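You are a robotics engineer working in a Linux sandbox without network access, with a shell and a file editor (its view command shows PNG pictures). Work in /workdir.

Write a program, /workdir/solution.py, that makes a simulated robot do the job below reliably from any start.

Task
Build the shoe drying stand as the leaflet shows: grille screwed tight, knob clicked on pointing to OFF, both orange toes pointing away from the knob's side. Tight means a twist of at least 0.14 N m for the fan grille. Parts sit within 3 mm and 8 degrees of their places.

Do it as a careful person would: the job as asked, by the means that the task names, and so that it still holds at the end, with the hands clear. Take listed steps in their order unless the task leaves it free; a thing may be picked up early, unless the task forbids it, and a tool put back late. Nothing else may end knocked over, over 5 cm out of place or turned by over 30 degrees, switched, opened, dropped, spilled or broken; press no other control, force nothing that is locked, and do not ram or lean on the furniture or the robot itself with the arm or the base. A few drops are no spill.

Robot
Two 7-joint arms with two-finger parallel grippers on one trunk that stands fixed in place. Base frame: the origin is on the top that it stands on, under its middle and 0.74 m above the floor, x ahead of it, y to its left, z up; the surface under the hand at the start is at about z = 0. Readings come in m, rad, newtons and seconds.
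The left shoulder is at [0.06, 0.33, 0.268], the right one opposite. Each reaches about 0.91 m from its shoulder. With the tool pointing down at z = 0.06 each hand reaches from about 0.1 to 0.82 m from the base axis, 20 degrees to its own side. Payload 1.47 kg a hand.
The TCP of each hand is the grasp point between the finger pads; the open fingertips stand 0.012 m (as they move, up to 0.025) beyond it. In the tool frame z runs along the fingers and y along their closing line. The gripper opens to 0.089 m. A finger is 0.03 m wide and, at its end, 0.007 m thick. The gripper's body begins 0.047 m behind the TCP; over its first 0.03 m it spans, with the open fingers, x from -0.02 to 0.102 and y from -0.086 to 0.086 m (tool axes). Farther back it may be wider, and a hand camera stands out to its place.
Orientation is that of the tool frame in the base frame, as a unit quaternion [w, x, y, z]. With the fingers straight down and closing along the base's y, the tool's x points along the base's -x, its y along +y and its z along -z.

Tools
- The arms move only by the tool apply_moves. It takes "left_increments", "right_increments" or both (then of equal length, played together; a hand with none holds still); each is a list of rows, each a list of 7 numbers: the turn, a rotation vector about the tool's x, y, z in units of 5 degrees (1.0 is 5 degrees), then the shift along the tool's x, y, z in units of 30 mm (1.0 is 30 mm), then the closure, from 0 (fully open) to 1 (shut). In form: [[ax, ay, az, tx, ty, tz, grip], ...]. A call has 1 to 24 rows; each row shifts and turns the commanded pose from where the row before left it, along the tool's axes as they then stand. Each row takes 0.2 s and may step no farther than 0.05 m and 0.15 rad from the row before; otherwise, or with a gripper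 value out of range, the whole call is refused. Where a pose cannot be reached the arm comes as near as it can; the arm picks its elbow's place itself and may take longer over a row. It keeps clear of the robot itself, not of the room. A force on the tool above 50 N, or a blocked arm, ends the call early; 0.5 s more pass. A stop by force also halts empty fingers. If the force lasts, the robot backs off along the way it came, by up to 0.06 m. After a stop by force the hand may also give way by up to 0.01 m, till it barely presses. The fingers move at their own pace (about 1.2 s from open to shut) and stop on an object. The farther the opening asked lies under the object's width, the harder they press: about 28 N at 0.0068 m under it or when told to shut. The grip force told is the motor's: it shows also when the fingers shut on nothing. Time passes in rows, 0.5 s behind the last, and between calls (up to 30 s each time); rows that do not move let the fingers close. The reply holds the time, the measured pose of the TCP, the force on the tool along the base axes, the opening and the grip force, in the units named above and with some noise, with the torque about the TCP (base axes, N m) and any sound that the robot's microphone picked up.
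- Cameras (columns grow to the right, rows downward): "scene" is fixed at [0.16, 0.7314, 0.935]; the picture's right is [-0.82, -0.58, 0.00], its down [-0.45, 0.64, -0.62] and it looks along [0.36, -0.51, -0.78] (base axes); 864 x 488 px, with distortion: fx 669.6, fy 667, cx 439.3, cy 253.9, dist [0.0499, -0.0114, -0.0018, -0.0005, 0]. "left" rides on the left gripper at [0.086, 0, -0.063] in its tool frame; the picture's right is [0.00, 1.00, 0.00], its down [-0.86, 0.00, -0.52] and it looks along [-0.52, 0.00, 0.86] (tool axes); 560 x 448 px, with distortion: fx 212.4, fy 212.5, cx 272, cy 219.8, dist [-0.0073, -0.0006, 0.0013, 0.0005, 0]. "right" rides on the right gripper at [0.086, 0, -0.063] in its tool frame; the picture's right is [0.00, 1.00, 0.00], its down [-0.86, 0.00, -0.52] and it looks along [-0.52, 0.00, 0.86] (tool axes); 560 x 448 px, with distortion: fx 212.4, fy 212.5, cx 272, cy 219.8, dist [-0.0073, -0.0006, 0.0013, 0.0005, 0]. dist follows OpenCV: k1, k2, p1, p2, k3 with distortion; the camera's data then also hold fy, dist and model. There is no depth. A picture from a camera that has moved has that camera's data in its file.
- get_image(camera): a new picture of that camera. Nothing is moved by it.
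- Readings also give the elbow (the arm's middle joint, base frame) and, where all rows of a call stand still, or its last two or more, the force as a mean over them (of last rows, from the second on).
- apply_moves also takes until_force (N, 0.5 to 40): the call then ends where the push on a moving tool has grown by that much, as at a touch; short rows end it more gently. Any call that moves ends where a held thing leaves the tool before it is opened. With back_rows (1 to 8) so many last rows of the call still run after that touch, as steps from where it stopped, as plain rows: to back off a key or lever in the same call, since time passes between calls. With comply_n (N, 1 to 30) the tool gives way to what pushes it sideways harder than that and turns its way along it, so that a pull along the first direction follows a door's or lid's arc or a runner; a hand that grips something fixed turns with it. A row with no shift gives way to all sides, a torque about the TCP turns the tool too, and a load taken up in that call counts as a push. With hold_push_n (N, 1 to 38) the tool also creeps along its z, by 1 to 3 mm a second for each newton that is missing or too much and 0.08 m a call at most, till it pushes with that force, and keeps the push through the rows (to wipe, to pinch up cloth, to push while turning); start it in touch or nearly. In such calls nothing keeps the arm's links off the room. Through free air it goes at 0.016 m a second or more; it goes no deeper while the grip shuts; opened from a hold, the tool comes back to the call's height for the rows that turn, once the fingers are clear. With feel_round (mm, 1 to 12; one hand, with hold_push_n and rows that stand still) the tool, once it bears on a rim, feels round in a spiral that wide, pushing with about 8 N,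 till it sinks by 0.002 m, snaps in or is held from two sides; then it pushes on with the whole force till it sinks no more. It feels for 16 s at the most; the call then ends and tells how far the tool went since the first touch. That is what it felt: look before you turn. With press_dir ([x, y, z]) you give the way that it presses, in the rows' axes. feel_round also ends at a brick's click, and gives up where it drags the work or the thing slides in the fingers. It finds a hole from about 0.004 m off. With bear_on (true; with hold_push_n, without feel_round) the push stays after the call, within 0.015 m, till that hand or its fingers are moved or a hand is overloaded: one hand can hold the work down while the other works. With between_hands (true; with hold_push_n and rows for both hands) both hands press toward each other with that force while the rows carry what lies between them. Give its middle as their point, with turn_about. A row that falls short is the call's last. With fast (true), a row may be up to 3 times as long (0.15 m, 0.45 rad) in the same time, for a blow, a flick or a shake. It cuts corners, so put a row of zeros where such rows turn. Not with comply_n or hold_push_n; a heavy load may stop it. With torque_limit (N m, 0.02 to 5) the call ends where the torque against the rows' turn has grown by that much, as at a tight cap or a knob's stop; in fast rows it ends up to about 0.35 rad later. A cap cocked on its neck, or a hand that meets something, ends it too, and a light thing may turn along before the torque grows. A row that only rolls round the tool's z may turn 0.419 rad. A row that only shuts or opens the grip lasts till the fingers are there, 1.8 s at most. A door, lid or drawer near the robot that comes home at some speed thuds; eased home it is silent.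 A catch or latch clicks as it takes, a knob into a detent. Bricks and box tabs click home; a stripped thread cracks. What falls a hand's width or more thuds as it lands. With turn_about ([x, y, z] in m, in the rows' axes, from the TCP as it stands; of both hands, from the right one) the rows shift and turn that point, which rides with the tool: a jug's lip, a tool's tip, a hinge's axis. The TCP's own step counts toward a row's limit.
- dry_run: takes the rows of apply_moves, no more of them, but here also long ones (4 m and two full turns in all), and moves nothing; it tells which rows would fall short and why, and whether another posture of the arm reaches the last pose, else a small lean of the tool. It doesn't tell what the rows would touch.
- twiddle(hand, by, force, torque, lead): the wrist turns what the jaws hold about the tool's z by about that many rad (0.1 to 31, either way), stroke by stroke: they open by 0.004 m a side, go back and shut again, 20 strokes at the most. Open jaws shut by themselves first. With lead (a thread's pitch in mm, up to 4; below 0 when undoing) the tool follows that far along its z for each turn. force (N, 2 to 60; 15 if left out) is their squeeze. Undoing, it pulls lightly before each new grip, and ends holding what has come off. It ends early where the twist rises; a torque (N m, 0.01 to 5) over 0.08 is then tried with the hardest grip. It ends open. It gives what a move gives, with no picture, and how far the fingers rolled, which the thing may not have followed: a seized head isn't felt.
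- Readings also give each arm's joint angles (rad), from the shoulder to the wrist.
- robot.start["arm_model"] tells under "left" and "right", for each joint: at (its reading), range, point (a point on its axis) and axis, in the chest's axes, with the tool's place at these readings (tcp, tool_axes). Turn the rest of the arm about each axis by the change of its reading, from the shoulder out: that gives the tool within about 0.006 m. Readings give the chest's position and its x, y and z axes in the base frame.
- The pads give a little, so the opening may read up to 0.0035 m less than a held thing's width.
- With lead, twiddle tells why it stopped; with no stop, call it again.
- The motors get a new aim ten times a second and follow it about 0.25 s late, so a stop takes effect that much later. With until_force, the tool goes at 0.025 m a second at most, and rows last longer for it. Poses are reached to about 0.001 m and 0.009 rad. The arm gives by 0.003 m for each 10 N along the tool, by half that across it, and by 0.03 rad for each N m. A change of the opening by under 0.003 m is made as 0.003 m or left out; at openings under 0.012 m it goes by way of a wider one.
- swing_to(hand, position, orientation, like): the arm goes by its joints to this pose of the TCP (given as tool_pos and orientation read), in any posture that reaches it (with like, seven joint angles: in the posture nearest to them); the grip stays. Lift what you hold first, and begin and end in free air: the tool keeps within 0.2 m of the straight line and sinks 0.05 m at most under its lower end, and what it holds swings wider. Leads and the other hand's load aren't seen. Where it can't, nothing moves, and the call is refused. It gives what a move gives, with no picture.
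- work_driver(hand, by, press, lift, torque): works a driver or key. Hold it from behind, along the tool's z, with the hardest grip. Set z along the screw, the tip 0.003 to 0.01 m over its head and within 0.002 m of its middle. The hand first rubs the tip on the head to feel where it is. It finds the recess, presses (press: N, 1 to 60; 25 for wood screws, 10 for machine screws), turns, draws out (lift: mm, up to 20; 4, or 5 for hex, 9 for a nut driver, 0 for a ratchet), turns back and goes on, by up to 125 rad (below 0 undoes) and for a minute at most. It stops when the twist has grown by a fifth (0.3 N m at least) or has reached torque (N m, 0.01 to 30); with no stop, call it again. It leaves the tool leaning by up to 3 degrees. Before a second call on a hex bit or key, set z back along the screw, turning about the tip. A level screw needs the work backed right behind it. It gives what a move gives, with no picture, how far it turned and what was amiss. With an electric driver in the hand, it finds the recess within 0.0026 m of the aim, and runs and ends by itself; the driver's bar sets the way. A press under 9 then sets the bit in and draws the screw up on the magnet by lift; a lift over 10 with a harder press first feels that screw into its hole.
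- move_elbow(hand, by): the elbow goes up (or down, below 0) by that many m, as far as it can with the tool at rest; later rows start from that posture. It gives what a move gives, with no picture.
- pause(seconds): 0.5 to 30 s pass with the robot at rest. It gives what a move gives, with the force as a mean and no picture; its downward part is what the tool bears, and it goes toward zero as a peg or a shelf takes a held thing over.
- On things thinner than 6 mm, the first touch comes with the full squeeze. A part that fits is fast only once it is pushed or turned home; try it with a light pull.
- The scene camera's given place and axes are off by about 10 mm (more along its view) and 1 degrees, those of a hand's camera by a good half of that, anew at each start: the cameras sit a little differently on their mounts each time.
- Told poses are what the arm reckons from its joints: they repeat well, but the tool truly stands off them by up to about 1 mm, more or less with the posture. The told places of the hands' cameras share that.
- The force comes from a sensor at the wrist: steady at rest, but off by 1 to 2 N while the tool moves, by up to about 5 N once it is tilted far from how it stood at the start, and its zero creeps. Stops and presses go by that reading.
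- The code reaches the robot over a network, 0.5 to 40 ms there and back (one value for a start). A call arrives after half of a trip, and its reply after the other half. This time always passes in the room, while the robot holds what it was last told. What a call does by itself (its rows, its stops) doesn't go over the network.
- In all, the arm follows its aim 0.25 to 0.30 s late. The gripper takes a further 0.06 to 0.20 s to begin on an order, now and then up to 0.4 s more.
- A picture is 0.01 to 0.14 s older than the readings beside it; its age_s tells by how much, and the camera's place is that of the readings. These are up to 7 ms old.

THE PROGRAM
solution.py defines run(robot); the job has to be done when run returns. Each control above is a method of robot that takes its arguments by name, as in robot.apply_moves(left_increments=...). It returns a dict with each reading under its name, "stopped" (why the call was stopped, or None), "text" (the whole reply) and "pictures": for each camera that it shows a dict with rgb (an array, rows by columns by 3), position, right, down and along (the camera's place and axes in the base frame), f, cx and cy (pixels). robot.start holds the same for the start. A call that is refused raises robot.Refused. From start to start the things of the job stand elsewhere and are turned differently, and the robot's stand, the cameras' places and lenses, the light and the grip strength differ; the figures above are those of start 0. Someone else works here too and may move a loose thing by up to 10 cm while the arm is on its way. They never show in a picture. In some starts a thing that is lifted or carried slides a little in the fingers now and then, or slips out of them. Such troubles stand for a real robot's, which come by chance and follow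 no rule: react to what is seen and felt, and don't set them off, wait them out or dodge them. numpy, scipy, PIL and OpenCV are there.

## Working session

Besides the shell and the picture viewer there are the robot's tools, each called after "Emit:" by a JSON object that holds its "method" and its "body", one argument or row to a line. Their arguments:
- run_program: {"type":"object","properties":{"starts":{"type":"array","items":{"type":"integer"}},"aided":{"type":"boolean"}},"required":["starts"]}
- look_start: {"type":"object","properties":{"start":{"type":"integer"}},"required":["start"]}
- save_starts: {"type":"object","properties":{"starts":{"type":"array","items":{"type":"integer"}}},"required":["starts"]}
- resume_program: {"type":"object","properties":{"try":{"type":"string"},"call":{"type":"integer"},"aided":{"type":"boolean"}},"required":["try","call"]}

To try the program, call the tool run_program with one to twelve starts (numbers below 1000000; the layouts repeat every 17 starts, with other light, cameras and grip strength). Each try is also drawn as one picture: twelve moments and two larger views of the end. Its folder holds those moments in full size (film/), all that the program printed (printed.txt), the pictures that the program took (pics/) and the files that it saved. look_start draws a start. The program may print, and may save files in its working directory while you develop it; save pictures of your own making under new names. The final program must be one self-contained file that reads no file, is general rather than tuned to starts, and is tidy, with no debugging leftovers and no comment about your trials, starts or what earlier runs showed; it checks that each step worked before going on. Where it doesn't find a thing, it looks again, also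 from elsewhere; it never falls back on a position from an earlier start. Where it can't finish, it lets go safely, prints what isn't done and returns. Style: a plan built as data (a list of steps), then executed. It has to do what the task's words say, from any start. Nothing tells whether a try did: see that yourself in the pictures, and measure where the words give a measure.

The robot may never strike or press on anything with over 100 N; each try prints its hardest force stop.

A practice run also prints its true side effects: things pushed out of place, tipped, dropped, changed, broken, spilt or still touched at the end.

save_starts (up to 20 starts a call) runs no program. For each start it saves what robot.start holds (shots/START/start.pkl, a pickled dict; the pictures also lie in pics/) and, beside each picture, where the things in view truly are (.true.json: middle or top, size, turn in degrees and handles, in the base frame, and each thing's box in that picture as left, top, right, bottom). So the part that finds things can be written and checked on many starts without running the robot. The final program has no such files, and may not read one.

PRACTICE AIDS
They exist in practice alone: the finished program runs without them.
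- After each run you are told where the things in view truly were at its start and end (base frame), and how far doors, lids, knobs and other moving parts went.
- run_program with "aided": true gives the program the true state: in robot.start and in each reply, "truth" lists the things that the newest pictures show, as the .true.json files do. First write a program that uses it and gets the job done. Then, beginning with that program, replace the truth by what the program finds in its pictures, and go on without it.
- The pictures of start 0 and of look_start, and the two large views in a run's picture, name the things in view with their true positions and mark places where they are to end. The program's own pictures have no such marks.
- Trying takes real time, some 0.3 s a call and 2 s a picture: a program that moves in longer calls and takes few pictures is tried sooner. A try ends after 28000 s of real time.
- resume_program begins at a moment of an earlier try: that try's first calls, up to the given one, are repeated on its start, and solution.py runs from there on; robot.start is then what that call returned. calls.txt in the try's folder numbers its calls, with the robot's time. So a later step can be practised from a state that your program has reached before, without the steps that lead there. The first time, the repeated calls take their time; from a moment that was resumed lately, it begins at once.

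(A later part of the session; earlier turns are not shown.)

```bash
cd /workdir && cat src/d_sight.py
```

```text
# ---------------------------------------------------------------- fitting shapes to pictures

ON_TOP = np.array([0.02, 0.02, 0, 0, 0, 0.5])      # how far a pose may be off: shifts (m) and turns (rad)
ANYHOW = np.array([0.02] * 3 + [0.5] * 3)
CAMERA_DOUBT = np.array([0.008] * 3 + [0.012] * 3)


@dataclass(eq=False)
class Camera:
    """What is learnt about a hand's camera: the error of its told place, and how the table looks to it."""
    correction: np.ndarray = field(default_factory=lambda: np.eye(4))
    table_colour: np.ndarray = None


class View:
    """One picture of a hand's camera, freed of the lens's distortion."""

    def __init__(self, picture, arm, camera):
        axes = np.array([picture["right"], picture["down"], picture["along"]]).T
        self.told = frame(Rotation.from_matrix(axes).as_matrix(), picture["position"])
        self.camera = camera
        self.gripper = Thing(Kind("hand", hand_shape(round(arm.opening / MM)), "black"), arm.pose)
        self.focal = picture["f"]
        self.lens = np.array([[self.focal, 0, picture["cx"]], [0, picture.get("fy", self.focal), picture["cy"]],
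                              [0, 0, 1]])
        self.size = picture["rgb"].shape[1::-1]
        maps = cv2.initUndistortRectifyMap(self.lens, np.array(picture.get("dist", np.zeros(5))), None, self.lens,
                                           self.size, cv2.CV_32FC1)
        smooth = cv2.GaussianBlur(np.asarray(picture["rgb"], np.float32), (0, 0), 0.6)
        rgb = cv2.remap(smooth, *maps, cv2.INTER_CUBIC, borderMode=cv2.BORDER_REPLICATE).clip(0, 255)
        red, green, blue = cv2.split(rgb)
        self.rgb = rgb.astype(np.float16)
        self.channels = cv2.merge([(red + green + blue) / 3, red - green, (red + green) / 2 - blue])
        self.kept_slopes = {}

    @property
    def pose(self):
        return self.told @ self.camera.correction

    def colours(self):
        """For each named colour, a picture of where it is seen; all are judged against the table's."""
        relative = (self.rgb.astype(np.float32) + 4) / (self.camera.table_colour + 4)
        red, green, blue = cv2.split(np.log(relative))
        light, redness, blueness = relative.mean(2), red - green, blue - (red + green) / 2
        rough = cv2.morphologyEx(light, cv2.MORPH_GRADIENT, np.ones((5, 5))) > 0.12
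        neutral = (abs(redness) < 0.2) & (blueness > -0.25) & (blueness < 0.5)
        bare = neutral & (light > 0.6) & (blueness < 0.16) & ~rough
        table = (abs(redness) < 0.15) & (light > 0.6) & (blueness > -0.35) & (blueness < 0.14)
        masks = {"table": table, "black": light < 0.33, "white": neutral & (light > 0.55) & ~bare,
                 "grey": neutral & (light > 0.25) & (light < 0.85) & (blueness > 0.04) & ~bare,
                 "pale": neutral & (light > 0.15) & ~bare, "light": neutral & (light > 0.65),
                 "orange": redness > 0.35, "blue": (blueness > 0.55) & (redness < -0.25),
                 "green": (redness < -0.2) & (blueness < -0.1)}
        return {name: mask.astype(np.uint8) for name, mask in masks.items()}

    def lens_from(self, pose):
        """The matrix from points in a frame to pixels times depth."""
        return self.lens @ (inverse(self.pose) @ pose)[:3]

    def project(self, points):
        """The pixels of points, and whether they lie within the picture."""
        local = apply(self.lens_from(np.eye(4)), points)
        pixels = local[..., :2] / np.maximum(local[..., 2:], 0.005)
        return pixels, (local[..., 2] > 0.03) & ((pixels > 6) & (pixels < np.array(self.size) - 7)).all(-1)

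    def uncovered(self, things):
        """A picture of where neither these things nor the gripper are seen."""
        mask = np.ones(self.size[::-1], np.uint8)
        for thing in [self.gripper, *things]:
            for solid in thing.kind.shape.solids:
                points = apply(self.lens_from(thing.pose), solid)
                front, behind = points[points[:, 2] > 0.01], points[points[:, 2] <= 0.01, None]
                cut = front + (behind - front) * (front[:, 2:] - 0.01) / (front[:, 2:] - behind[..., 2:])
                points = np.vstack([front, *cut])
                if len(points):
                    pixels = (points[:, :2] / points[:, 2:]).round().astype(np.int32)
                    cv2.fillConvexPoly(mask, cv2.convexHull(pixels), 0)
        return cv2.erode(mask, np.ones((3, 3)))

    def unhidden(self, points, blockers):
        eye = self.pose[:3, 3]
        rays = points - eye
        directions, result = unit(rays), np.ones(len(points), bool)
        for thing in [self.gripper, *blockers]:
            shape, to_middle = thing.kind.shape, thing.middle - eye
            if (to_middle @ to_middle - np.maximum(directions @ to_middle, 0) ** 2 < shape.radius ** 2).any():
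                result &= shape.hits(apply(inverse(thing.pose), eye), rays @ thing.pose[:3, :3], 0.0015).min(0) > 1
        return result

    def sees(self, points, blockers):
        points = np.atleast_2d(points)
        return self.project(points)[1] & self.unhidden(points, blockers)

    def pixel_size(self, point):
        return np.linalg.norm(point - self.pose[:3, 3]) / self.focal

    def contour(self, thing, blockers, spacing=2.0):
        """Points on the thing's outline and marks that should show, their outward normals in the picture,
        and whether they belong to a mark."""
        kind, eye = thing.kind, apply(inverse(thing.pose), self.pose[:3, 3])
        on_side, close = abs(thing.pose[2, 2]) < 0.35, np.linalg.norm(eye - kind.shape.middle) < 0.165
        shape = (on_side and kind.on_side) or (close and kind.close_up) or kind.shape
        starts, ends = shape.points[shape.ends.T]
        toward = unit(starts - eye)
        facing, other_facing = dot(shape.face, toward), dot(shape.other_face, toward)
        edges = np.flatnonzero(np.where(shape.owner < 0, facing < -0.3, facing * other_facing < 0))
        lengths = np.linalg.norm(toward[edges] - unit(ends[edges] - eye), axis=1) * self.focal
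        way = np.r_[0, np.cumsum(lengths)]
        steps = np.arange(spacing / 2, way[-1], spacing)
        index = np.searchsorted(way, steps) - 1
        edges, share = edges[index], (steps - way[index]) / lengths[index]
        along, outward, owner = (ends - starts)[edges], shape.outward[edges], shape.owner[edges]
        local, marked = starts[edges] + along * share[:, None], owner < 0

        entries = shape.hits(eye, local + outward * 0.0006 * ~marked[:, None] - eye)
        entries[owner[~marked], np.flatnonzero(~marked)] = np.inf
        depth = (1 - entries.min(0, initial=np.inf)) * np.linalg.norm(local - eye, axis=1)
        points = apply(thing.pose, local)
        (pixels, onward, outer), inside = self.project(
            apply(thing.pose, np.stack([local, local + unit(along) * 1e-4, local + outward * 1e-4])))
        normals = unit(onward - pixels)[:, ::-1] * [1, -1]
        normals *= np.sign(dot(normals, outer - pixels))[:, None]
        shown = inside[0] & np.where(marked, depth < 0.006, np.isinf(depth))
        shown[shown] = self.unhidden(points[shown], [other for other in blockers if other is not thing])
        return points[shown], normals[shown], marked[shown]

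    def edges_near(self, points, normals, marked, reach):
        """How far along its normal the best edge lies from each point (pixels), and how strong it is."""
        pixels = self.project(points)[0]
        offsets = np.arange(-reach - 1, reach + 1.01, 0.25)
        lines = pixels[:, None] + normals[:, None] * offsets[:, None]
        tangents = normals[:, None, ::-1] * [-1, 1]
        profiles = sum(cv2.remap(self.channels, (lines + side * tangents).astype(np.float32), None, cv2.INTER_CUBIC,
                                 borderMode=cv2.BORDER_REPLICATE) for side in (-1, 0, 1)) / 3
        slopes, offsets = (profiles[:, 6:] - profiles[:, :-6]) / 1.5, offsets[4:-4]
        slopes = np.where(marked[:, None], np.maximum(slopes[..., 0], 0), np.linalg.norm(slopes, axis=2))
        before, here, after = slopes[:, :-2], slopes[:, 1:-1], slopes[:, 2:]
        peaks = here * ((here > before) & (here >= after))
        best = np.arange(len(points)), (peaks * np.exp(-0.5 * (offsets / (0.6 * reach)) ** 2)).argmax(1)
        fine = 0.125 * (before - after)[best] / np.minimum((before - 2 * here + after)[best], -1e-6)
        return offsets[best[1]] + np.clip(fine, -0.25, 0.25), peaks[best]

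    def slopes(self, blur):
        """The blurred picture's slopes to the right and down, in 64ths. To spare memory, few blurs are kept."""
        if blur not in self.kept_slopes:
            smooth = cv2.GaussianBlur(self.channels, (0, 0), 0.7 * blur) if blur > 1 else self.channels
            new = [cv2.Scharr(smooth, -1, *order, scale=2 * blur).astype(np.int16) for order in ((1, 0), (0, 1))]
            self.kept_slopes = {key: kept for key, kept in self.kept_slopes.items() if key == 1} | {blur: new}
        return self.kept_slopes[blur]

    def agreement(self, points, normals, marked, blur):
        """From 0 to 1, how well the picture's slopes at the points agree with edges that have these normals."""
        pixels = self.project(points)[0].astype(np.float32)
        right, down = (cv2.remap(slope, pixels, None, cv2.INTER_LINEAR) / np.float32(64) for slope in self.slopes(blur))
        across = right * normals[:, :1] + down * normals[:, 1:]
        share = dot(across, across) / (dot(right, right) + dot(down, down) + 9)
        return share ** 2 * (~marked | (across[..., 0] > 0))

    def colour_step(self, thing):
        """By how much more the thing's colour shows just within its outline than just without, up to 1."""
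        points, normals, marked = self.contour(thing, [])
        pixels, shown = self.project(points)[0], self.colours[thing.kind.colour]
        within, without = (ndimage.map_coordinates(shown.T, (pixels + side * normals).T, order=0) for side in (-3, 3))
        return (1.0 * within - without)[~marked].sum() / ((~marked).sum() + 3)

    def evidence(self, thing, blockers, reach):
        """Offsets of the picture's edges from the thing's, their weights, and the change of each
        offset with a shift of its point."""
        points, normals, marked = self.contour(thing, blockers, max(2.0, reach / 2))
        if len(points) < 6:
            return np.zeros(0), np.zeros(0), np.zeros((0, 3)), np.zeros((0, 3))
        offsets, strengths = self.edges_near(points, normals, marked, reach)
        local = apply(inverse(self.pose), points)
        rates = np.c_[normals, -dot(normals, local[:, :2]) / local[:, 2]] * self.focal / local[:, 2:]
        return offsets, np.clip((strengths - 1.5) / 8, 0, 1), points, rates @ self.pose[:3, :3].T


def leverage(points, rates, pivot):
    return np.c_[rates @ pivot[:3, :3], np.cross(points - pivot[:3, 3], rates) @ pivot[:3, :3]]


def fit(things, views, blockers, reaches, doubt=ON_TOP, pivot=None, calibrate=False):
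    """Move the things till their edges lie on those in the pictures, looking ever less far for these.
    With a `pivot`, they move as one body about it. With `calibrate`, the cameras' places are corrected too."""
    cameras = list(dict.fromkeys(view.camera for view in views))
    bodies = [[thing] for thing in things] if pivot is None else [things]
    doubts = np.concatenate([doubt] * len(bodies) + [CAMERA_DOUBT * calibrate] * len(cameras))
    free, moved = np.flatnonzero(doubts), np.zeros(len(doubts))
    for reach in reaches:
        matrix, pull, step = np.zeros((len(doubts), len(doubts))), np.zeros(len(doubts)), np.zeros(len(doubts))
        pivots = [shift(*body[0].pose[:3, 3]) if pivot is None else pivot for body in bodies]
        for (number, body), view in itertools.product(enumerate(bodies), views):
            offsets, weights, points, rates = map(np.concatenate, zip(*(
                view.evidence(thing, blockers, reach) for thing in body)))
            weights = weights / (1 + (4 * offsets / reach) ** 2)
            columns = np.r_[6 * number + np.arange(6), 6 * (len(bodies) + cameras.index(view.camera)) + np.arange(6)]
            slopes = np.c_[leverage(points, rates, pivots[number]), -leverage(points, rates, view.pose)]
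            matrix[np.ix_(columns, columns)] += slopes.T @ (slopes * weights[:, None])
            pull[columns] += slopes.T @ (offsets * weights)
        stiffness = 4 / doubts[free] ** 2
        step[free] = np.linalg.solve(matrix[np.ix_(free, free)] + np.diag(stiffness),
                                     pull[free] - stiffness * moved[free])
        moved += step
        changes = [from_step(change) for change in step.reshape(-1, 6)]
        for body, about, change in zip(bodies, pivots, changes):
            for thing in body:
                thing.pose = about @ change @ inverse(about) @ thing.pose
        for camera, change in zip(cameras, changes[len(bodies):]):
            camera.correction = camera.correction @ change


def support(thing, views, blockers, above=-np.inf):
    """The share of the thing's edges (above a height) that the pictures bear out, and on how many points that rests."""
    total = count = 0
    for view in views:
        contour = view.contour(thing, blockers)
        points, normals, marked = (column[contour[0][:, 2] > above] for column in contour)
        if len(points):
            slack = max(1.0, 0.0006 / view.pixel_size(thing.middle))
            offsets = view.edges_near(points, normals, marked, 2.5 * slack)[0]
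            total += view.agreement(points[None], normals, marked, 1)[0] @ np.exp(-(offsets / slack / 1.4) ** 2)
            count += len(points)
    return total / (count + 3), count


# ---------------------------------------------------------------- searching

WORK_AREA = (0.05, -0.8), (1.1, 0.9)


def probes(kind):
    """Points that should show a certain colour when the thing stands on the table: (point, colour, weight)."""
    shape = kind.shape
    result = [(np.array(point) * MM, colour, 0.5 / len(kind.spots)) for point, colour in kind.spots]
    if kind.colour is None:
        return result
    result += [(point, kind.colour, 1 / len(shape.inner)) for point in shape.inner]
    hull, middle = ConvexHull(shape.points[:, :2]), shape.middle * [1, 1, 0]
    for ray in circle(1, 0, steps=24):
        rates = np.maximum(hull.equations[:, :2] @ ray[:2], 1e-6)
        reach = ((0.015 - hull.equations @ [*middle[:2], 1]) / rates).min()
        result.append((middle + ray * reach, "table", 0.5 / 24))
    return result


def summits(scores, count, spacing):
    """So many cells that score best, each some cells apart from the others."""
    scores, (rows, columns) = scores.copy(), np.indices(scores.shape)
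    for _ in range(count):
        i, j = np.unravel_index(scores.argmax(), scores.shape)
        scores[np.hypot(rows - i, columns - j) < spacing] = 0
        yield i, j


class Volume:
    """What several pictures say about the colour of each point above an area of the table."""

    def __init__(self, views, known, area, cell):
        self.views, self.cell, self.corner = views, cell, np.array(area[0], float)
        self.counts = tuple(int(n) for n in np.ceil((np.array(area[1]) - self.corner) / cell))
        self.masks = [view.uncovered(known) for view in views]
        self.layers = {}

    def paint(self, view, mask, height, colour):
        """A picture that is 2 where the colour is seen, 1 where it is not, and 0 where the view is blocked."""
        return mask * (1 + view.colours[colour])

    def layer(self, height, colour):
        key = round(height / self.cell), colour
        if key not in self.layers:
            cells = np.array([[0, self.cell, self.corner[0]], [self.cell, 0, self.corner[1]],
                              [0, 0, key[0] * self.cell], [0, 0, 1]])
            rows, columns = np.ogrid[:self.counts[0], :self.counts[1]]
            votes, weights = 0.1, 0.4
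            for view, mask in zip(self.views, self.masks):
                mapping = view.lens_from(np.eye(4)) @ cells
                depth = (mapping[2, 0] * columns + mapping[2, 1] * rows + mapping[2, 2]).astype(np.float32)
                seen = cv2.warpPerspective(self.paint(view, mask, height, colour), mapping, self.counts[::-1],
                                           flags=cv2.WARP_INVERSE_MAP | cv2.INTER_NEAREST)
                weight = (seen > 0) * (depth > 0.03) * np.minimum(0.2 / (depth * depth + 1e-4), 2)
                votes, weights = votes + weight * (seen > 1), weights + weight
            self.layers[key] = votes / weights
        return self.layers[key]

    def likely_poses(self, kind, count):
        """The upright poses in which the colours fit best, with a score up to 1."""
        points = probes(kind)
        yaws = np.arange(0, kind.period or 1, np.clip(np.degrees(1.5 * self.cell / kind.shape.radius), 5, 15))
        scores = np.zeros((len(yaws), *self.counts), np.float32)
        margin = int(2 * kind.shape.radius / self.cell) + 8
        for point, colour, weight in points:
            layer = np.pad(self.layer(point[2], colour) * weight, margin)
            for score, yaw in zip(scores, yaws):
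                i, j = (apply(turn("z", yaw), point)[:2] / self.cell).round().astype(int) + margin
                score += layer[i:i + self.counts[0], j:j + self.counts[1]]
        best = scores.max(0) / sum(weight for *_, weight in points)
        peaks = summits(best * (best == ndimage.maximum_filter(best, 7)), count, 4)
        return [(best[i, j], shift(*(self.corner + np.array([i, j]) * self.cell))
                 @ turn("z", yaws[scores[:, i, j].argmax()])) for i, j in peaks]


def best_views(thing, views, blockers, count):
    """The views that show the thing largest and least hidden."""
    points = apply(thing.pose, thing.kind.shape.cloud[:: len(thing.kind.shape.cloud) // 12])
    others = [other for other in blockers if other is not thing]
    merit = {view: view.sees(points, others).mean() ** 2 / view.pixel_size(thing.middle) for view in views}
    return sorted((view for view in views if merit[view] > 0), key=merit.get, reverse=True)[:count]


def turned(thing, degrees):
    """The thing turned about the upright through its middle."""
    return Thing(thing.kind, shift(*thing.middle) @ turn("z", degrees) @ shift(*-thing.middle) @ thing.pose)


def slide(trial, views, blurs, blockers, offsets):
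    """Shift a thing by that offset which lays its edges best on the blurred pictures'; tell how well they agree."""
    contours = [view.contour(trial, blockers, 2.5 * blur) for view, blur in zip(views, blurs)]
    total = sum(view.agreement(points + offsets[:, None], normals, marked, blur).sum(1)
                for view, blur, (points, normals, marked) in zip(views, blurs, contours) if len(points))
    trial.pose = shift(*offsets[np.argmax(total)]) @ trial.pose
    return np.max(total) / (sum(len(points) for points, *_ in contours) + 3)


def shifts_to_try(thing, views, farthest):
    """Level shifts on a grid that suits the thing's size, and for each view the blur that suits the grid."""
    step = max(0.002, thing.kind.shape.radius / 28)
    span = round(min(thing.kind.shape.radius / 2, farthest) / step)
    offsets = block(range(-span, span + 1), range(-span, span + 1), [0]) * step
    return (offsets[np.linalg.norm(offsets, axis=1) < (span + 0.5) * step],
            [max(1, round(step / view.pixel_size(thing.middle))) for view in views])


def settle(rough, views, known):
    """From a rough pose, try all turns and small shifts, and fit the best few; give the winner and its support."""
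    views = best_views(rough, views, known, 5)
    if not views:
        return rough, 0.0
    offsets, blurs = shifts_to_try(rough, views, 0.03)
    near = [other for other in known if other.kind.shape.radius > 0.1]
    trials = [turned(rough, angle) for angle in range(0, rough.kind.period or 1, 10)]
    scores = [slide(trial, views, blurs, near, offsets) for trial in trials]
    peaks = np.flatnonzero(scores == ndimage.maximum_filter1d(scores, 5, mode="wrap"))
    trials = [trials[i] for i in sorted(peaks, key=lambda i: -scores[i])[:3]]
    reaches = np.geomspace(3 * max(blurs), 2.5, 2 + max(blurs))
    for trial in trials:
        fit([trial], views, known, reaches)
    supports = [support(trial, views, known)[0] for trial in trials]
    return trials[np.argmax(supports)], max(supports)


def overlap(one, other):
    """Whether a good part of one thing would lie within the other."""
    inner = (one.kind.shape.cloud[::5] + one.kind.shape.middle) / 2
    return (other.kind.shape.distance(apply(inverse(other.pose) @ one.pose, inner)) < 0).mean() > 0.15


def search(kind, count, views, known):
    """Up to so many things of a kind that stand on the table, other than the known ones."""
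    volume = Volume(views, known, WORK_AREA, 0.008 if kind.shape.radius > 0.1 else 0.004)
    found = {}
    for colour_score, pose in volume.likely_poses(kind, count + 3):
        if colour_score < 0.55 or sum(score > 0.6 for score in found.values()) >= count:
            break
        thing, score = settle(Thing(kind, pose), views, known)
        rivals = [other for other in found if overlap(thing, other) or overlap(other, thing)]
        if score > max([0.36] + [found[other] for other in rivals]) and not any(overlap(thing, k) for k in known):
            found = {other: found[other] for other in found if other not in rivals} | {thing: score}
    return sorted(found, key=found.get, reverse=True)[:count]
```

```bash
cd /workdir && cat src/g_watch.py
```

```text
# ---------------------------------------------------------------- keeping track of things

LEEWAY = 0.008          # by how much a thing seen from aside may seem to have moved
IN_SEAT = np.array([0.001, 0.001, 0.01, 0, 0, 0.4])
SURVEY = [(0.40, -25, 0.34, -150), (0.40, -15, 0.34, -90), (0.38, -15, 0.34, -10), (0.40, -35, 0.34, 60),
          (0.44, -35, 0.34, 145), (0.56, -35, 0.33, 100), (0.56, -30, 0.33, -140)]     # for the left arm


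class Watcher:
    """Moves the arms about, takes pictures and keeps the scene up to date."""

    def __init__(self, robot):
        readings = dict(robot.start)
        self.arms = [Arm(robot, hand, readings) for hand in HANDS]
        self.cameras = {arm: Camera() for arm in self.arms}
        self.scene = Scene(self.arms)
        self.troubles = Trouble, robot.Refused
        self.hold = None        # how a thing is held just now
        self.suspect = None     # a place that has to be looked at before the work goes on
        self.vouched = set()    # things that one picture missed, but that were then found unmoved

    def way(self, arm, start, goal, hold):
        cloud = hold.cloud if hold else arm.cloud(arm.opening)
        legs = route(arm, start, goal, cloud, Relief(self.scene.obstacles(hold and hold.thing)))
        if legs is None:
            raise Trouble(f"no free way for the {arm.hand} arm")
        return legs

    def steer(self, arm, goal, may_unwind=True):
        """Go to a polar pose. If a joint comes to its end on the way, go back, unwind and set out anew."""
        for leg in self.way(arm, arm.here, goal, self.hold if self.hold and self.hold.arm is arm else None):
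            start = arm.here
            try:
                arm.follow(leg)
            except Trouble as trouble:
                if not (may_unwind and arm.at_its_end and "fell short" in str(trouble)):
                    raise
                with contextlib.suppress(Trouble):
                    arm.follow(arm.leg(arm.here, start))
                self.unwind(arm)
                return self.steer(arm, goal, may_unwind=False)

    def unwind(self, arm):
        """Go up high, and there swing into the plain posture."""
        high = arm.within_reach(arm.here, AHEAD[HEIGHT] - arm.here[HEIGHT])
        with contextlib.suppress(*self.troubles):
            if arm.turned_over and arm.joints[5] < 0:       # it then gets up only with the hand leaning inward
                high[3:5] = 0, -20
                arm.follow(arm.leg(arm.here, high))
            self.steer(arm, high, may_unwind=False)
            if arm.joints[5] > 0.2 and not arm.turned_over:
                self.steer(arm, arm.station(*AHEAD), may_unwind=False)
        tallest = max(part.top for part in self.scene.parts if not (self.hold and self.hold.thing is part))
        with contextlib.suppress(*self.troubles):
            if arm.here[HEIGHT] > tallest + (0.125 if self.hold else 0.07):
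                arm.swing(arm.station(*AHEAD))

    def park(self, arm):
        if gap(arm.pose, arm.poses(arm.station(*PARKED)))[0] > 0.02:
            if arm.wound_up:
                self.unwind(arm)
            self.steer(arm, arm.station(*PARKED))

    def make_room_for(self, arm):
        """Park the other arm, and give this one a posture from which it can go anywhere."""
        for other in self.arms:
            if other is not arm:
                self.park(other)
        if arm.wound_up or arm.drawn_back:
            self.unwind(arm)

    def look(self, arm):
        return View(arm.command("get_image", camera=arm.hand)["pictures"][arm.hand], arm, self.cameras[arm])

    def look_from(self, arm, stations):
        """A picture from each station, or from as near to it as the arm gets."""
        self.make_room_for(arm)
        views = []
        for station in stations:
            with contextlib.suppress(Trouble):
                self.steer(arm, station)
            views.append(self.look(arm))
        return views

    def look_at(self, place, height=0.2):
        """Pictures of a place from all round. While the base is lost, they are taken from above all that is on it."""
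        if self.scene.base.lost:
            height = max(height, *(thing.top + 0.06 for thing in self.scene.assembly()))
        arm = min(self.arms, key=lambda arm: upright_at(arm, place)[RADIUS])
        rolls = np.array([-135, -45, 45, 135]) * (1 if arm.here[ROLL] < 0 else -1)
        stations = upright_at(arm, place * [1, 1, 0] + [0, 0, height]) + np.outer(rolls, np.eye(6)[ROLL])
        stations[:, [RADIUS, AZIMUTH]] = stations[:, [RADIUS, AZIMUTH]].clip([0.28, -80], [1, 80])
        relief = Relief(self.scene.obstacles())
        for _ in range(7):
            cramped = relief.margins_kept(arm, stations, arm.cloud(arm.opening)) < len(MARGINS)
            stations = arm.within_reach(stations, 0.025 * cramped)
        return self.look_from(arm, stations)

    def survey(self):
        """Pictures of the whole table with both cameras."""
        views = []
        for arm in self.arms:
            new = self.look_from(arm, [np.array([radius, arm.side * azimuth, height, 0, 0, arm.side * roll])
                                       for radius, azimuth, height, roll in SURVEY])
            self.cameras[arm].table_colour = np.median([view.rgb[:220:4, ::4] for view in new], axis=(0, 1, 2))
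            views += new
        return views

    def refit(self, thing, start, views, others, close):
        """The pose fitted from a start, and the share of the edges borne out, or None if too few of them show.
        The base's long sides fit even when it is shifted, so from close by its deck's fittings are judged too."""
        pieces = self.scene.assembly() if thing is self.scene.base else [thing]
        body = [Thing(piece.kind, start @ inverse(thing.pose) @ piece.pose) for piece in pieces]
        fit(body, views, body + others, (8, 6, 4, 3, 2) if views else (), pivot=shift(*body[0].middle))
        results = []
        for above, allowance in [(-np.inf, 0), ((DECK + 4) * MM, 0.1)][:2 if thing is self.scene.base and close else 1]:
            shares, counts = np.transpose([support(piece, views, body + others, above) for piece in body])
            if counts.sum() > 10 + 40 * len(views):
                results.append(shares @ counts / counts.sum() + allowance)
        return body[0].pose, min(results, default=None)

    def review(self, things, views, leeway=0.0):
        """Fit the things anew where the pictures show them well, but ignore shifts within the leeway.
        Those that are not there count as lost."""
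        scene, close = self.scene, len(views) == 1
        for thing in things:
            others = scene.known(thing, *scene.seated.values()) if thing is scene.base else scene.known(thing)
            shown = best_views(thing, views, others, 5)
            pose, share = self.refit(thing, thing.pose, shown, others, close)
            if share is None:
                continue
            if share < 0.5:
                trial, (offsets, blurs) = Thing(thing.kind, thing.pose), shifts_to_try(thing, shown, 0.1)
                slide(trial, shown, blurs, others, offsets)
                other_pose, other_share = self.refit(thing, trial.pose, shown, others, close)
                if (other_share or 0) > share + 0.15:
                    pose, share = other_pose, other_share
            moved = gap(thing.pose, pose)[0]
            if share < (0.42 if thing.lost else 0.27) or (close and moved > 0.012):
                thing.lost = thing.lost or thing not in self.vouched
            elif moved >= leeway or thing.lost:
                scene.move(thing, pose)

    def review_near(self, place, view, aim=None):
        """Make sure that all round a place still stands as it is known; the thing aimed at is located anew."""
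        near = [part for part in self.scene.loose
                if apart(part.middle, place) < 0.16 and not (self.hold and self.hold.thing is part)]
        if beside(self.scene.base.pose, place) < 0.12:
            near.insert(0, self.scene.base)
        for thing in near:
            self.review([thing], [view], leeway=0 if thing is aim else LEEWAY)
        self.insist_on(near)

    def insist_on(self, things):
        for thing in things:
            if thing.lost:
                self.suspect = thing.middle
                raise Trouble(f"the {thing.kind.name} is not where it was")

    def find_base(self, views, calibrate):
        """Try the places that have the base's colour, and judge each by the base and all that is seated on it."""
        base = self.scene.base
        for _, seed in Volume(views, [], WORK_AREA, 0.008).likely_poses(BASE, 3):
            for view in views if calibrate else []:
                view.camera.correction = np.eye(4)
            trial = Thing(BASE, seed)
            for reaches in (12, 10, 8, 6, 4), (6, 4, 3, 2.5):
                trial = settle(trial, views, [])[0]
                fit([trial], views, [], reaches, calibrate=calibrate)
            fits = [self.refit(base, trial.pose @ turn("z", angle), views, [], close=False) for angle in (0, 180)]
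            pose, share = max(fits, key=lambda entry: entry[1] or 0)
            if share and share > 0.35:
                return self.scene.move(base, pose)

    def find_standing(self, kinds, views):
        for kind in kinds:
            lost = [thing for thing in self.scene.lost if thing.kind is kind]
            for thing, found in zip(lost, search(kind, len(lost), views, self.scene.known()) if lost else []):
                self.scene.move(thing, found.pose)

    def find_seated(self, views):
        """Note the parts that have ended up in a seat after all."""
        scene = self.scene
        for seat, part in itertools.product(SEATS, scene.parts):
            near = part.upright and apart(part.pose[:3, 3], seat.pose(scene.base)[:3, 3]) < 0.01
            if near and seat.kind is part.kind and scene.is_open(seat) and part not in scene.seated.values():
                before = part.pose, part.lost
                if self.gauge(part, seat, views) < (seat.proud + 3) * MM:
                    scene.seated[seat] = part
                else:
                    part.pose, part.lost = before

    def get_bearings(self):
        """Find everything for the first time, and learn from it how the cameras sit on the hands."""
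        scene, views = self.scene, self.survey()
        self.find_base(views, calibrate=True)
        if scene.base.lost:
            raise Trouble("the base is not to be seen")
        for _ in range(2):
            self.find_standing([LEAFLET, *PARTS], views)
            fit(scene.known(scene.leaflet), views, scene.known(), (7, 6, 5, 4, 3, 2, 2), calibrate=True)
        scene.map_table(views)

    def update_base(self, views):
        self.review([self.scene.base], views, LEEWAY)
        if self.scene.base.lost:
            self.find_base(views, calibrate=False)
        self.find_standing([LEAFLET], views)
        return not self.scene.base.lost

    def update(self, place):
        """Bring the scene round a place up to date from close pictures; tell which parts have turned up."""
        scene, views, found = self.scene, self.look_at(place), []
        if self.update_base(views):
            self.review([part for part in scene.loose if apart(part.middle, place) < 0.25], views, LEEWAY)
            self.find_seated(views)
            for part in scene.parts:
                pose = Rummage(part.kind, views, scene).find(part) if part.lost else None
                if pose is not None:
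                    scene.move(part, pose)
                    found.append(part)
                    self.find_seated(views)
        return found

    def examine(self, place):
        """Look round a place; what turns up far to the side of it is looked at again from close by."""
        for part in self.update(place):
            if part in self.scene.loose and apart(part.middle, place) > 0.15:
                part.lost = True
                self.update(part.middle)

    def likely_places(self):
        """Where to look for what is lost: where a survey shows something unaccounted for, then all over."""
        views = self.survey()
        if self.update_base(views):
            for part in self.scene.parts:
                places = Rummage(part.kind, views, self.scene).patches() if part.lost else []
                yield from (place for place in places if part.lost)
        yield from block((0.2, 0.45, 0.7), (0.4, 0.13, -0.13, -0.4), [0])

    def take_stock(self):
        """Know where everything is, looking first where the last trouble arose."""
        scene = self.scene
        if scene.table is None:
            self.get_bearings()
        doubted = {thing: thing.pose for thing in scene.lost}
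        if self.suspect is not None:
            for part in scene.loose:
                part.lost = np.linalg.norm(part.middle - self.suspect) < 0.01
            self.examine(self.suspect)
            self.suspect = None
        places = self.likely_places()
        while scene.lost:
            place = next(places, None)
            if place is None:
                raise Trouble(f"the {scene.lost[0].kind.name} is not to be seen")
            self.examine(place)
        self.vouched |= {thing for thing, pose in doubted.items() if gap(pose, thing.pose)[0] < 0.004}

    def gauge(self, part, seat, views):
        """Find how a part sits in its seat; tell by how much it stands too high, or inf if it is not rightly in."""
        home, others = seat.pose(self.scene.base), self.scene.known(part)
        lowest = home @ turn("z", heading(inverse(home) @ part.pose))
        trials = [Thing(part.kind, shift(z=height * MM) @ lowest) for height in np.linspace(0, seat.entry, 4)]
        for trial in trials:
            fit([trial], views, others, (6, 5, 4, 3, 3, 2), doubt=IN_SEAT)
        shares = [support(trial, views, others)[0] for trial in trials]
        part.pose, part.lost = trials[np.argmax(shares)].pose, max(shares) < 0.3
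        error = inverse(home) @ part.pose
        askew = not part.kind.round and abs(wrap(heading(error), part.kind.period)) > 20
        return np.inf if part.lost or askew or np.hypot(*error[:2, 3]) > 0.004 else error[2, 3]
```

```bash
cd /workdir && cat src/h_build.py
```

```text
# ---------------------------------------------------------------- the work

IN_FINGERS = np.array([0.0005, 0.0005, 0.01, 0, 0.3, 0])
ASIDE = [(0, 0), (-1.5, 0), (1.5, 0), (0, 1.5), (0, -1.5), (-3, 0), (3, 0)]      # mm, across the tool
TIGHT = 0.22            # N m, with a margin over what the task asks


class Builder(Watcher):
    """The steps of the job. Each does only what is still missing, so that it can be run again after trouble."""

    def __init__(self, robot):
        super().__init__(robot)
        self.planner = Planner(self.arms, self.scene)

    def rehearse(self, hold, move):
        """Make sure by a dry run that the arm gets to the hold, and on to the end of the move."""
        arm, legs, start = hold.arm, [], hold.arm.here
        for stage, load in [(hold, None), (move, hold)][:2 if move else 1]:
            with self.planner.trying(arm, hold.tool, for_good=True), self.planner.trying(arm, stage.tool):
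                legs += [*self.way(arm, start, stage.hover, load), arm.polar(stage.tool)[None]]
                if not arm.could_follow(legs):
                    raise Trouble(f"the {arm.hand} arm would be in the robot's own way")
            start = arm.within_reach(arm.polar(stage.tool), 0.02)

    def approach(self, hold, move=None):
        """Look at a thing from just above, and go down to it."""
        arm, thing, planned = hold.arm, hold.thing, hold.thing.pose
        self.make_room_for(arm)
        if arm.opening > hold.opening + 0.003:
            arm.set_opening(hold.opening)
        self.rehearse(hold, move)
        with self.planner.trying(arm, hold.tool):
            self.suspect = thing.middle
            self.steer(arm, hold.hover)
            arm.set_opening(hold.opening)
            self.review_near(hold.tool[:3, 3], self.look(arm),
                             aim=self.scene.base if thing in self.scene.seated.values() else thing)
            if thing.upright and not thing.kind.period:
                tool = shift(*(thing.pose - planned)[:3, 3]) @ hold.tool
            else:
                tool = thing.pose @ inverse(planned) @ hold.tool
            if gap(tool, hold.tool)[0] > LEEWAY:
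                raise Trouble(f"the {thing.kind.name} has moved")
            arm.lower(tool)

    def take(self, hold, move=None):
        """Grip a thing and see how it sits between the fingers."""
        arm, thing = hold.arm, hold.thing
        self.approach(hold, move)
        with self.planner.trying(arm, hold.tool):
            arm.set_opening(0)
            if hold.slipped or arm.opening > hold.opening - 0.01:
                arm.set_opening(hold.opening)
                raise Trouble(f"the fingers did not shut rightly on the {thing.kind.name}")
        self.hold = hold
        if arm.opening > hold.width + 0.004:        # held by its corners, it has not turned
            hold.grip = inverse(arm.pose) @ thing.pose
        elif thing.upright and thing is not self.scene.base:
            squared = inverse(thing.pose) @ arm.pose @ hold.grip
            thing.pose = thing.pose @ shift(*squared[:2, 3]) @ turn("z", 0 if thing.kind.round else heading(squared))
            expected = thing.pose
            fit([thing], [self.look(arm)], self.scene.known(thing), (5, 3, 2),
                doubt=np.array([0.002, 0.002, 0, 0, 0, 0.1 * (thing.kind is KNOB)]))
            seen, thing.pose = thing.pose, blend(expected, thing.pose, 0.5)
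            hold.grip, hold.bias = inverse(arm.pose) @ thing.pose, inverse(thing.pose) @ seen

    def regauge(self, view):
        """See whether the held part has slid in the fingers."""
        hold, arm, part = self.hold, self.hold.arm, self.hold.thing
        unslid = Thing(part.kind, arm.pose @ hold.grip @ hold.bias)

        def likeness(thing):
            distance, angle = gap(thing.pose, unslid.pose)
            return support(thing, [view], [])[0] + 0.4 * view.colour_step(thing) - 4 * distance - 0.004 * angle

        trials = [Thing(part.kind, shift(z=-depth) @ unslid.pose) for depth in np.arange(0, 0.031, 0.003)]
        for trial in trials:
            fit([trial], [view], [], (8, 6, 4, 3, 3, 2), pivot=arm.pose @ shift(z=0.014),
                doubt=IN_FINGERS + [0, 0, 0, 0, 0, 0.4 * (part.kind is KNOB)])
        slid = max(trials, key=likeness)
        before, after = (view.project(apply(thing.pose, part.kind.shape.points))[0] for thing in (unslid, slid))
        if np.linalg.norm(after - before, axis=1).mean() > 1.5 and likeness(slid) > likeness(unslid) + 0.1:
            grip = inverse(arm.pose) @ slid.pose @ inverse(hold.bias)
            hold.grip = shift(y=(hold.grip - grip)[1, 3]) @ grip        # the pads leave it no play across them
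        part.pose = arm.pose @ hold.grip

    def lift(self):
        """Lift the held part a little; one that turns out to be fast is let go."""
        try:
            self.hold.arm.rise(0.02, until_force=9)
        except Trouble as trouble:
            if "force" in str(trouble):
                self.let_go(self.hold.opening)
            raise

    def carry(self, move):
        """Bring the held part over its goal, and look at both."""
        hold, arm = self.hold, self.hold.arm
        self.lift()
        self.steer(arm, move.hover)
        if hold.slipped:
            raise Trouble(f"the {hold.thing.kind.name} slipped out")
        view = self.look(arm)
        self.regauge(view)
        with self.planner.trying(arm, move.tool):
            self.review_near(move.goal[:3, 3], view, aim=move.seat and self.scene.base)
        return view

    def let_go(self, opening):
        arm, part = self.hold.arm, self.hold.thing
        part.pose = arm.pose @ self.hold.grip
        arm.set_opening(opening)
        self.hold, self.suspect, self.vouched = None, part.middle, set()
        arm.rise(part.top - apply(arm.pose, arm.cloud(opening))[:, 2].min() + HOVER)

    def set_down(self, move):
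        """Stand the held part on the table."""
        arm, part = self.hold.arm, self.hold.thing
        was_lying = (self.hold.tool @ self.hold.grip)[2, 2] < 0.98
        self.carry(move)
        if not arm.go(shift(z=0.008) @ move.tool, 0.01, until_force=6)["stopped"]:
            arm.go(shift(z=-0.004) @ move.tool, 0.002, until_force=3)
        self.let_go(self.hold.opening)
        part.pose = shift(*(part.pose - move.goal)[:2, 3]) @ move.goal
        self.suspect = part.middle
        if was_lying:
            self.take_stock()
        else:
            self.review_near(part.middle, self.look(arm), aim=part)
        self.suspect = None

    def nudge(self, move):
        """Draw a part along under the shut fingertips, and see where it has got to."""
        arm, part = move.hold.arm, move.hold.thing
        offset = (move.goal - part.pose)[:3, 3]
        self.approach(move.hold)
        arm.go(shift(z=part.middle[2] - part.top - 0.008) @ arm.pose, 0.003, until_force=4)
        arm.go(shift(*offset) @ arm.pose, 0.004, until_force=15, hold_push_n=4,
               press_dir=(DOWN @ arm.pose[:3, :3]).tolist())
        part.pose = shift(*(arm.pose - move.hold.tool)[:2, 3]) @ part.pose
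        self.suspect = part.middle
        arm.rise(2 * HOVER)
        arm.set_opening(0.05)
        self.take_stock()

    def restage(self, part, keep_clear=()):
        """Bring a part to a better place. If it can't be taken, draw it out, or else move a neighbour."""
        room = Thing(ROOM_TO_WORK, shift(*part.middle[:2]))
        distances = {other: apart(other.middle, part.middle) for other in self.scene.loose}
        for candidate in sorted((other for other in distances if distances[other] < 0.18), key=distances.get):
            move = self.planner.restaging(candidate, keep_clear if candidate is part else [*keep_clear, room])
            if move:
                self.take(move.hold, move)
                return self.set_down(move)
            move = self.planner.nudging(part) if candidate is part and (part.top < 0.03 or not part.upright) else None
            if move:
                return self.nudge(move)
        self.suspect = part.middle
        self.planner.shunned.clear()
        raise Trouble(f"there is no way to take the {part.kind.name}")

    @staticmethod
    def start_thread(arm):
        """Turn the held part clockwise under a light push, so that its thread takes."""
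        arm.play([[0, 0, 2, 0, 0, 0, 1]] * 8, hold_push_n=6, comply_n=3, torque_limit=TIGHT)
        arm.stand(5, hold_push_n=2, comply_n=2)

    def sink(self, arm, tool, seat):
        """Lower the held part into its seat and push it down; tell whether it went in."""
        def height():
            return (arm.pose - tool)[2, 3] / MM

        def on_rim():
            return height() > seat.entry - 3

        for above in (12, 4):
            arm.lower(shift(z=(seat.entry + above) * MM) @ tool)
        arm.go(shift(z=(seat.proud - 1) * MM) @ tool, 0.002, until_force=6)
        if seat is GRILLE_SEAT and height() < seat.entry + 4:
            self.start_thread(arm)
            return True
        if seat is not GRILLE_SEAT:
            if on_rim():
                arm.push(12, 8)
            if on_rim() and not seat.on:
                arm.stand(3, hold_push_n=14, feel_round=4)
            for force in (14, 21):
                if not on_rim() and (force == 14 or height() > seat.proud + 1.5):
                    arm.push(force, 7 + round(max(height(), 0) / 1.5))
        if height() < max(seat.proud + 4, seat.entry - 6):
            return True
        arm.rise((seat.entry + 15 - height()) * MM)
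        return False

    def locate_seated(self, seat, view):
        """Just where a seated duct stands, now that a part is to go on it."""
        scene, duct = self.scene, self.scene.seated[seat]
        duct.pose = seat.pose(scene.base)
        self.review([duct], [view], leeway=np.inf)
        if duct.lost:
            scene.unseat(seat)
        self.insist_on([duct])
        fit([duct], [view], scene.known(duct), (4, 3, 2), doubt=np.array([0.001, 0.001, 0, 0, 0, 0]))
        return duct.pose[:2, 3]

    def insert(self, move):
        """Bring the held part to its seat and put it in, trying a little aside if it meets the rim."""
        arm, part, seat, scene = self.hold.arm, self.hold.thing, move.seat, self.scene
        view = self.carry(move)
        move.goal = seat.pose(scene.base) @ turn("z", move.angle)
        if seat.on:
            move.goal[:2, 3] = self.locate_seated(seat.on, view)
        for each in self.arms:
            each.sounds = ""
        with self.planner.trying(arm, move.tool):
            if not any(self.sink(arm, move.tool @ shift(x * MM, y * MM), seat) for x, y in ASIDE):
                raise Trouble(f"the {seat.name} does not go in")
        felt = (arm.pose - move.tool)[2, 3] / MM
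        self.let_go(self.hold.width + (0.006 if seat is FAN_SEAT else 0.012))
        view = self.look(arm)
        self.review([scene.base], [view])
        seen = self.gauge(part, seat, [view]) / MM
        height = np.clip(felt, seen - 3, seen)      # a picture from above tells heights only roughly
        if seat.proud + 2.5 < height < seat.entry - 4:
            height = self.press(part, seat) / MM
        if height > seat.proud + 5:
            raise Trouble(f"the {seat.name} does not sit rightly")
        scene.seated[seat], self.suspect = part, None

    def press(self, part, seat):
        """Press a part down with the shut fingertips, ever harder; tell by how much it then stands too high."""
        holds = self.planner.pressings(part, part.pose[:3, 3], leans=[0])
        if not holds:
            raise Trouble(f"there is no way to press on the {part.kind.name}")
        arm = holds[0].arm
        self.approach(holds[0])
        arm.go(shift(z=-0.012) @ arm.pose, 0.002, until_force=4)
        for force in (22, 30, 38):
            if "snap" not in arm.sounds:
                arm.stand(14, hold_push_n=force, comply_n=4)
        if seat is KNOB_SEAT and "snap" not in arm.sounds:
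            arm.go(shift(z=-0.002) @ arm.pose)      # the arm's give makes a few newtons more of this
        arm.go(shift(z=2 * HOVER) @ arm.pose)
        arm.set_opening(0.05)
        return self.gauge(part, seat, [self.look(arm)])

    @contextlib.contextmanager
    def gripping(self, part):
        """Hold a part that stays in its seat."""
        holds = self.planner.holds(part, Relief(self.scene.obstacles(part)), plain=True)
        if not holds:
            raise Trouble(f"there is no way to get at the {part.kind.name}")
        hold = holds[0]
        self.take(hold)
        try:
            yield hold.arm
        finally:
            self.hold = None
            hold.arm.set_opening(hold.opening)
        hold.arm.rise(0.04)

    def confirm(self, seat, height):
        """A seated part that was gauged has to be mounted anew if it is no longer in."""
        self.suspect = None
        if height > (seat.proud + 5) * MM:
            self.suspect = self.scene.seated[seat].middle
            self.scene.unseat(seat)
            raise Trouble(f"the {seat.name} does not sit rightly")

    # The steps

    def free_hands(self):
        """After trouble, set down what is still held: by turns on a free place, and back where it came from."""
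        if self.hold is None:
            return
        hold, arm, thing = self.hold, self.hold.arm, self.hold.thing
        if thing is self.scene.base or hold.slipped:
            arm.set_opening(hold.opening)
            self.hold, thing.lost, self.suspect = None, True, arm.pose[:3, 3]
            return
        if arm.at_its_end:
            self.unwind(arm)
        thing.pose = arm.pose @ hold.grip
        hold.setbacks += 1
        if hold.setbacks % 2 == 0:
            self.planner.shun(arm, hold.tool, for_good=True)
            return self.set_down(Move(hold, hold.tool @ hold.grip, hold.cost))
        obstacles = self.scene.obstacles(thing)
        rooms = [Thing(ROOM_TO_WORK, shift(*lost.middle[:2])) for lost in self.scene.lost]
        spots = self.planner.spots(thing, obstacles + rooms)
        for rest in thing.kind.rests:
            for _, pose in fit_for([hold], rest):
                for move in self.planner.puttings(hold, pose, spots, Relief(obstacles)):
                    return self.set_down(move)
        raise Trouble(f"there is no place for the {thing.kind.name}")

    def draw_base_near(self):
        base = self.scene.base
        for _ in range(20):
            if GRILLE_SEAT in self.scene.seated or self.planner.seats_in_reach(np.zeros((1, 3)))[0] > 0.008:
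                return
            offset, in_lane = self.planner.lane()
            if in_lane:
                self.restage(in_lane[0], [Thing(BASE, shift(*offset * share) @ base.pose) for share in (0.5, 1)])
                continue
            length = np.linalg.norm(offset)
            move = self.planner.dragging(offset * min(length + 0.008, 0.1) / length)
            if move is None:
                raise Trouble("there is no way to draw the base near")
            self.drag(move)
        raise Trouble("the base is not within reach")

    def drag(self, move):
        arm, base = move.hold.arm, self.scene.base
        offset = (move.goal - base.pose)[:3, 3]
        self.take(move.hold)
        arm.go(shift(*offset) @ arm.pose, 0.006, until_force=35)
        self.scene.move(base, shift(*((arm.pose @ move.hold.grip) - base.pose)[:2, 3]) @ base.pose)
        arm.set_opening(FULL_OPENING)
        self.hold = None
        arm.rise(0.1)
        view = self.look(arm)
        self.scene.move(base, settle(base, [view], self.scene.known(base))[0].pose)
        self.review_near(base.middle, view, aim=base)
        self.suspect = None

    def lay_out(self):
        """Fetch the parts that will be hard to get at once the stand has grown."""
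        scene = self.scene
        for part in [] if scene.seated else scene.loose:
            seats = [seat for seat in SEATS if seat.kind is part.kind]
            built = [Thing(seat.kind, seat.pose(scene.base)) for seat in SEATS[:SEATS.index(seats[-1])]]
            move = self.planner.mounting(part, seats[-1:], scene.obstacles(*scene.loose) + built) or (
                self.planner.mounting(part, seats[:-1], scene.obstacles(*scene.loose) + [
                    thing for thing in built if thing.kind is not part.kind]))
            if move is None or move.hold.cost > 1.5:
                self.restage(part)

    def mount(self, *seats):
        for count in itertools.count():
            waiting = [seat for seat in seats if seat not in self.scene.seated]
            if not waiting:
                return
            if count > 6 * len(seats):
                raise Trouble(f"the {waiting[0].name} can't be brought to its seat")
            parts = [part for part in self.scene.loose if part.kind is waiting[0].kind]
            moves = [self.planner.mounting(part, waiting, self.scene.obstacles(part)) for part in parts]
            if any(moves):
                move = min(filter(None, moves), key=lambda move: move.cost)
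                self.take(move.hold, move)
                self.insert(move)
            else:
                self.restage(parts[0])

    def screw_tight(self, seat):
        if seat in self.scene.fastened:
            return
        part = self.scene.seated[seat]
        with self.gripping(part) as arm:
            self.start_thread(arm)
            replies = (arm.command("twiddle", hand=arm.hand, by=15, force=20, torque=TIGHT, lead=3) for _ in range(2))
            tight = any("torque" in (reply["stopped"] or "") for reply in replies)
        height = self.gauge(part, seat, [self.look(arm)])
        self.confirm(seat, height)
        if not tight or height > 0.003:
            raise Trouble(f"the {seat.name} is not screwed down")
        self.scene.fastened.add(seat)

    def point_to_off(self, seat):
        part = self.scene.seated[seat]

        def error():
            return heading(inverse(seat.pose(self.scene.base)) @ part.pose)

        for _ in range(4):
            if abs(error()) < 3.5:
                return
            with self.gripping(part) as arm:
                arm.go(part.pose @ turn("z", -error()) @ inverse(part.pose) @ arm.pose, torque_limit=0.3)
                part.pose = part.pose @ turn("z", -error())
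            self.confirm(seat, self.gauge(part, seat, [self.look(arm)]))
        raise Trouble(f"the {seat.name} does not point to OFF")

    def click_home(self, seat):
        def clicked():
            return seat in self.scene.fastened or any("snap" in arm.sounds for arm in self.arms)

        if not clicked():
            self.confirm(seat, self.press(self.scene.seated[seat], seat))
        if not clicked():
            raise Trouble(f"the {seat.name} has not clicked home")
        self.scene.fastened.add(seat)

    def see_straight(self, seat):
        """A thin part can wedge askew in its slot, which shows only from the side."""
        if seat not in self.scene.fastened:
            part = self.scene.seated[seat]
            self.confirm(seat, self.gauge(part, seat, self.look_at(part.middle)))
            self.scene.fastened.add(seat)

    def inspect(self):
        """Look at the stand from all round to see that what is only plugged in is still there.
        Each stack is judged by its top, since that hides how high the parts under it stand."""
        scene = self.scene
        views = self.look_at(scene.base.middle, height=0.3)
        self.review([scene.base], views)
        self.insist_on([scene.base])
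        for seat in reversed(SEATS[SEATS.index(FILTER_SEAT):]):
            part, covered = scene.seated[seat], any(other.on is seat for other in scene.seated)
            if not covered and self.gauge(part, seat, views) > seat.entry / 2 * MM:
                self.suspect = part.middle
                scene.unseat(seat)
        if len(scene.seated) < len(SEATS):
            raise Trouble("a part is no longer in its seat")

    def stand_clear(self):
        for arm in self.arms:
            self.park(arm)
        for arm in self.arms:
            with contextlib.suppress(*self.troubles):
                self.steer(arm, arm.station(*AT_REST))

    def withdraw(self):
        """Give up: set down what is held, if need be right below, and take the hands away."""
            self.free_hands()
        with contextlib.suppress(*self.troubles):
            if self.hold:
                arm = self.hold.arm
                arm.go(shift(z=-arm.pose[2, 3]) @ arm.pose, until_force=3)
                self.let_go(self.hold.opening)
        for arm in self.arms:
            with contextlib.suppress(*self.troubles):
                self.park(arm)


@dataclass
class Step:
    aim: str
    action: callable
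    seats: list = ()


PLAN = [
    Step("have both hands free", Builder.free_hands),
    Step("find the base and all parts", Builder.take_stock),
    Step("have the base within reach", Builder.draw_base_near),
    Step("lay out the parts that are hard to get at", Builder.lay_out),
    Step("put the fan wheel on its pin", Builder.mount, [FAN_SEAT]),
    Step("set the grille on the housing", Builder.mount, [GRILLE_SEAT]),
    Step("screw the grille tight", Builder.screw_tight, [GRILLE_SEAT]),
    Step("set the knob on its shaft", Builder.mount, [KNOB_SEAT]),
    Step("point the knob to OFF", Builder.point_to_off, [KNOB_SEAT]),
    Step("click the knob on", Builder.click_home, [KNOB_SEAT]),
    Step("see that the knob still points to OFF", Builder.point_to_off, [KNOB_SEAT]),
    Step("put the filter in its slot", Builder.mount, [FILTER_SEAT]),
    Step("see that the filter sits straight", Builder.see_straight, [FILTER_SEAT]),
    Step("put the long ducts on the base", Builder.mount, REAR_SEATS + FRONT_SEATS),
    Step("put the short ducts on the rear long ducts", Builder.mount, SHORT_SEATS),
    Step("put the nozzles on the short ducts, toes away from the knob's side", Builder.mount, NOZZLE_SEATS),
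    Step("put the paddles on the front long ducts", Builder.mount, PADDLE_SEATS),
    Step("check the stand", Builder.inspect),
    Step("take the hands away", Builder.stand_clear),
]
TRIES_PER_STEP = 8


def run(robot):
    builder, setbacks, number = Builder(robot), collections.Counter(), 0
    while number < len(PLAN):
        step = PLAN[number]
        try:
            step.action(builder, *step.seats)
            number += 1
        except Exception as trouble:        # a failed check, a refused call or a fit that broke down
            print(f"Trouble at '{step.aim}': {trouble}")
            progress = number, len(builder.scene.seated)
            setbacks[progress] += 1
            if setbacks[progress] >= TRIES_PER_STEP:
                builder.withdraw()
                print("Not done:", "; ".join(step.aim for step in PLAN[number:]))
                return
            number = 0
    print("The stand is built.")
```

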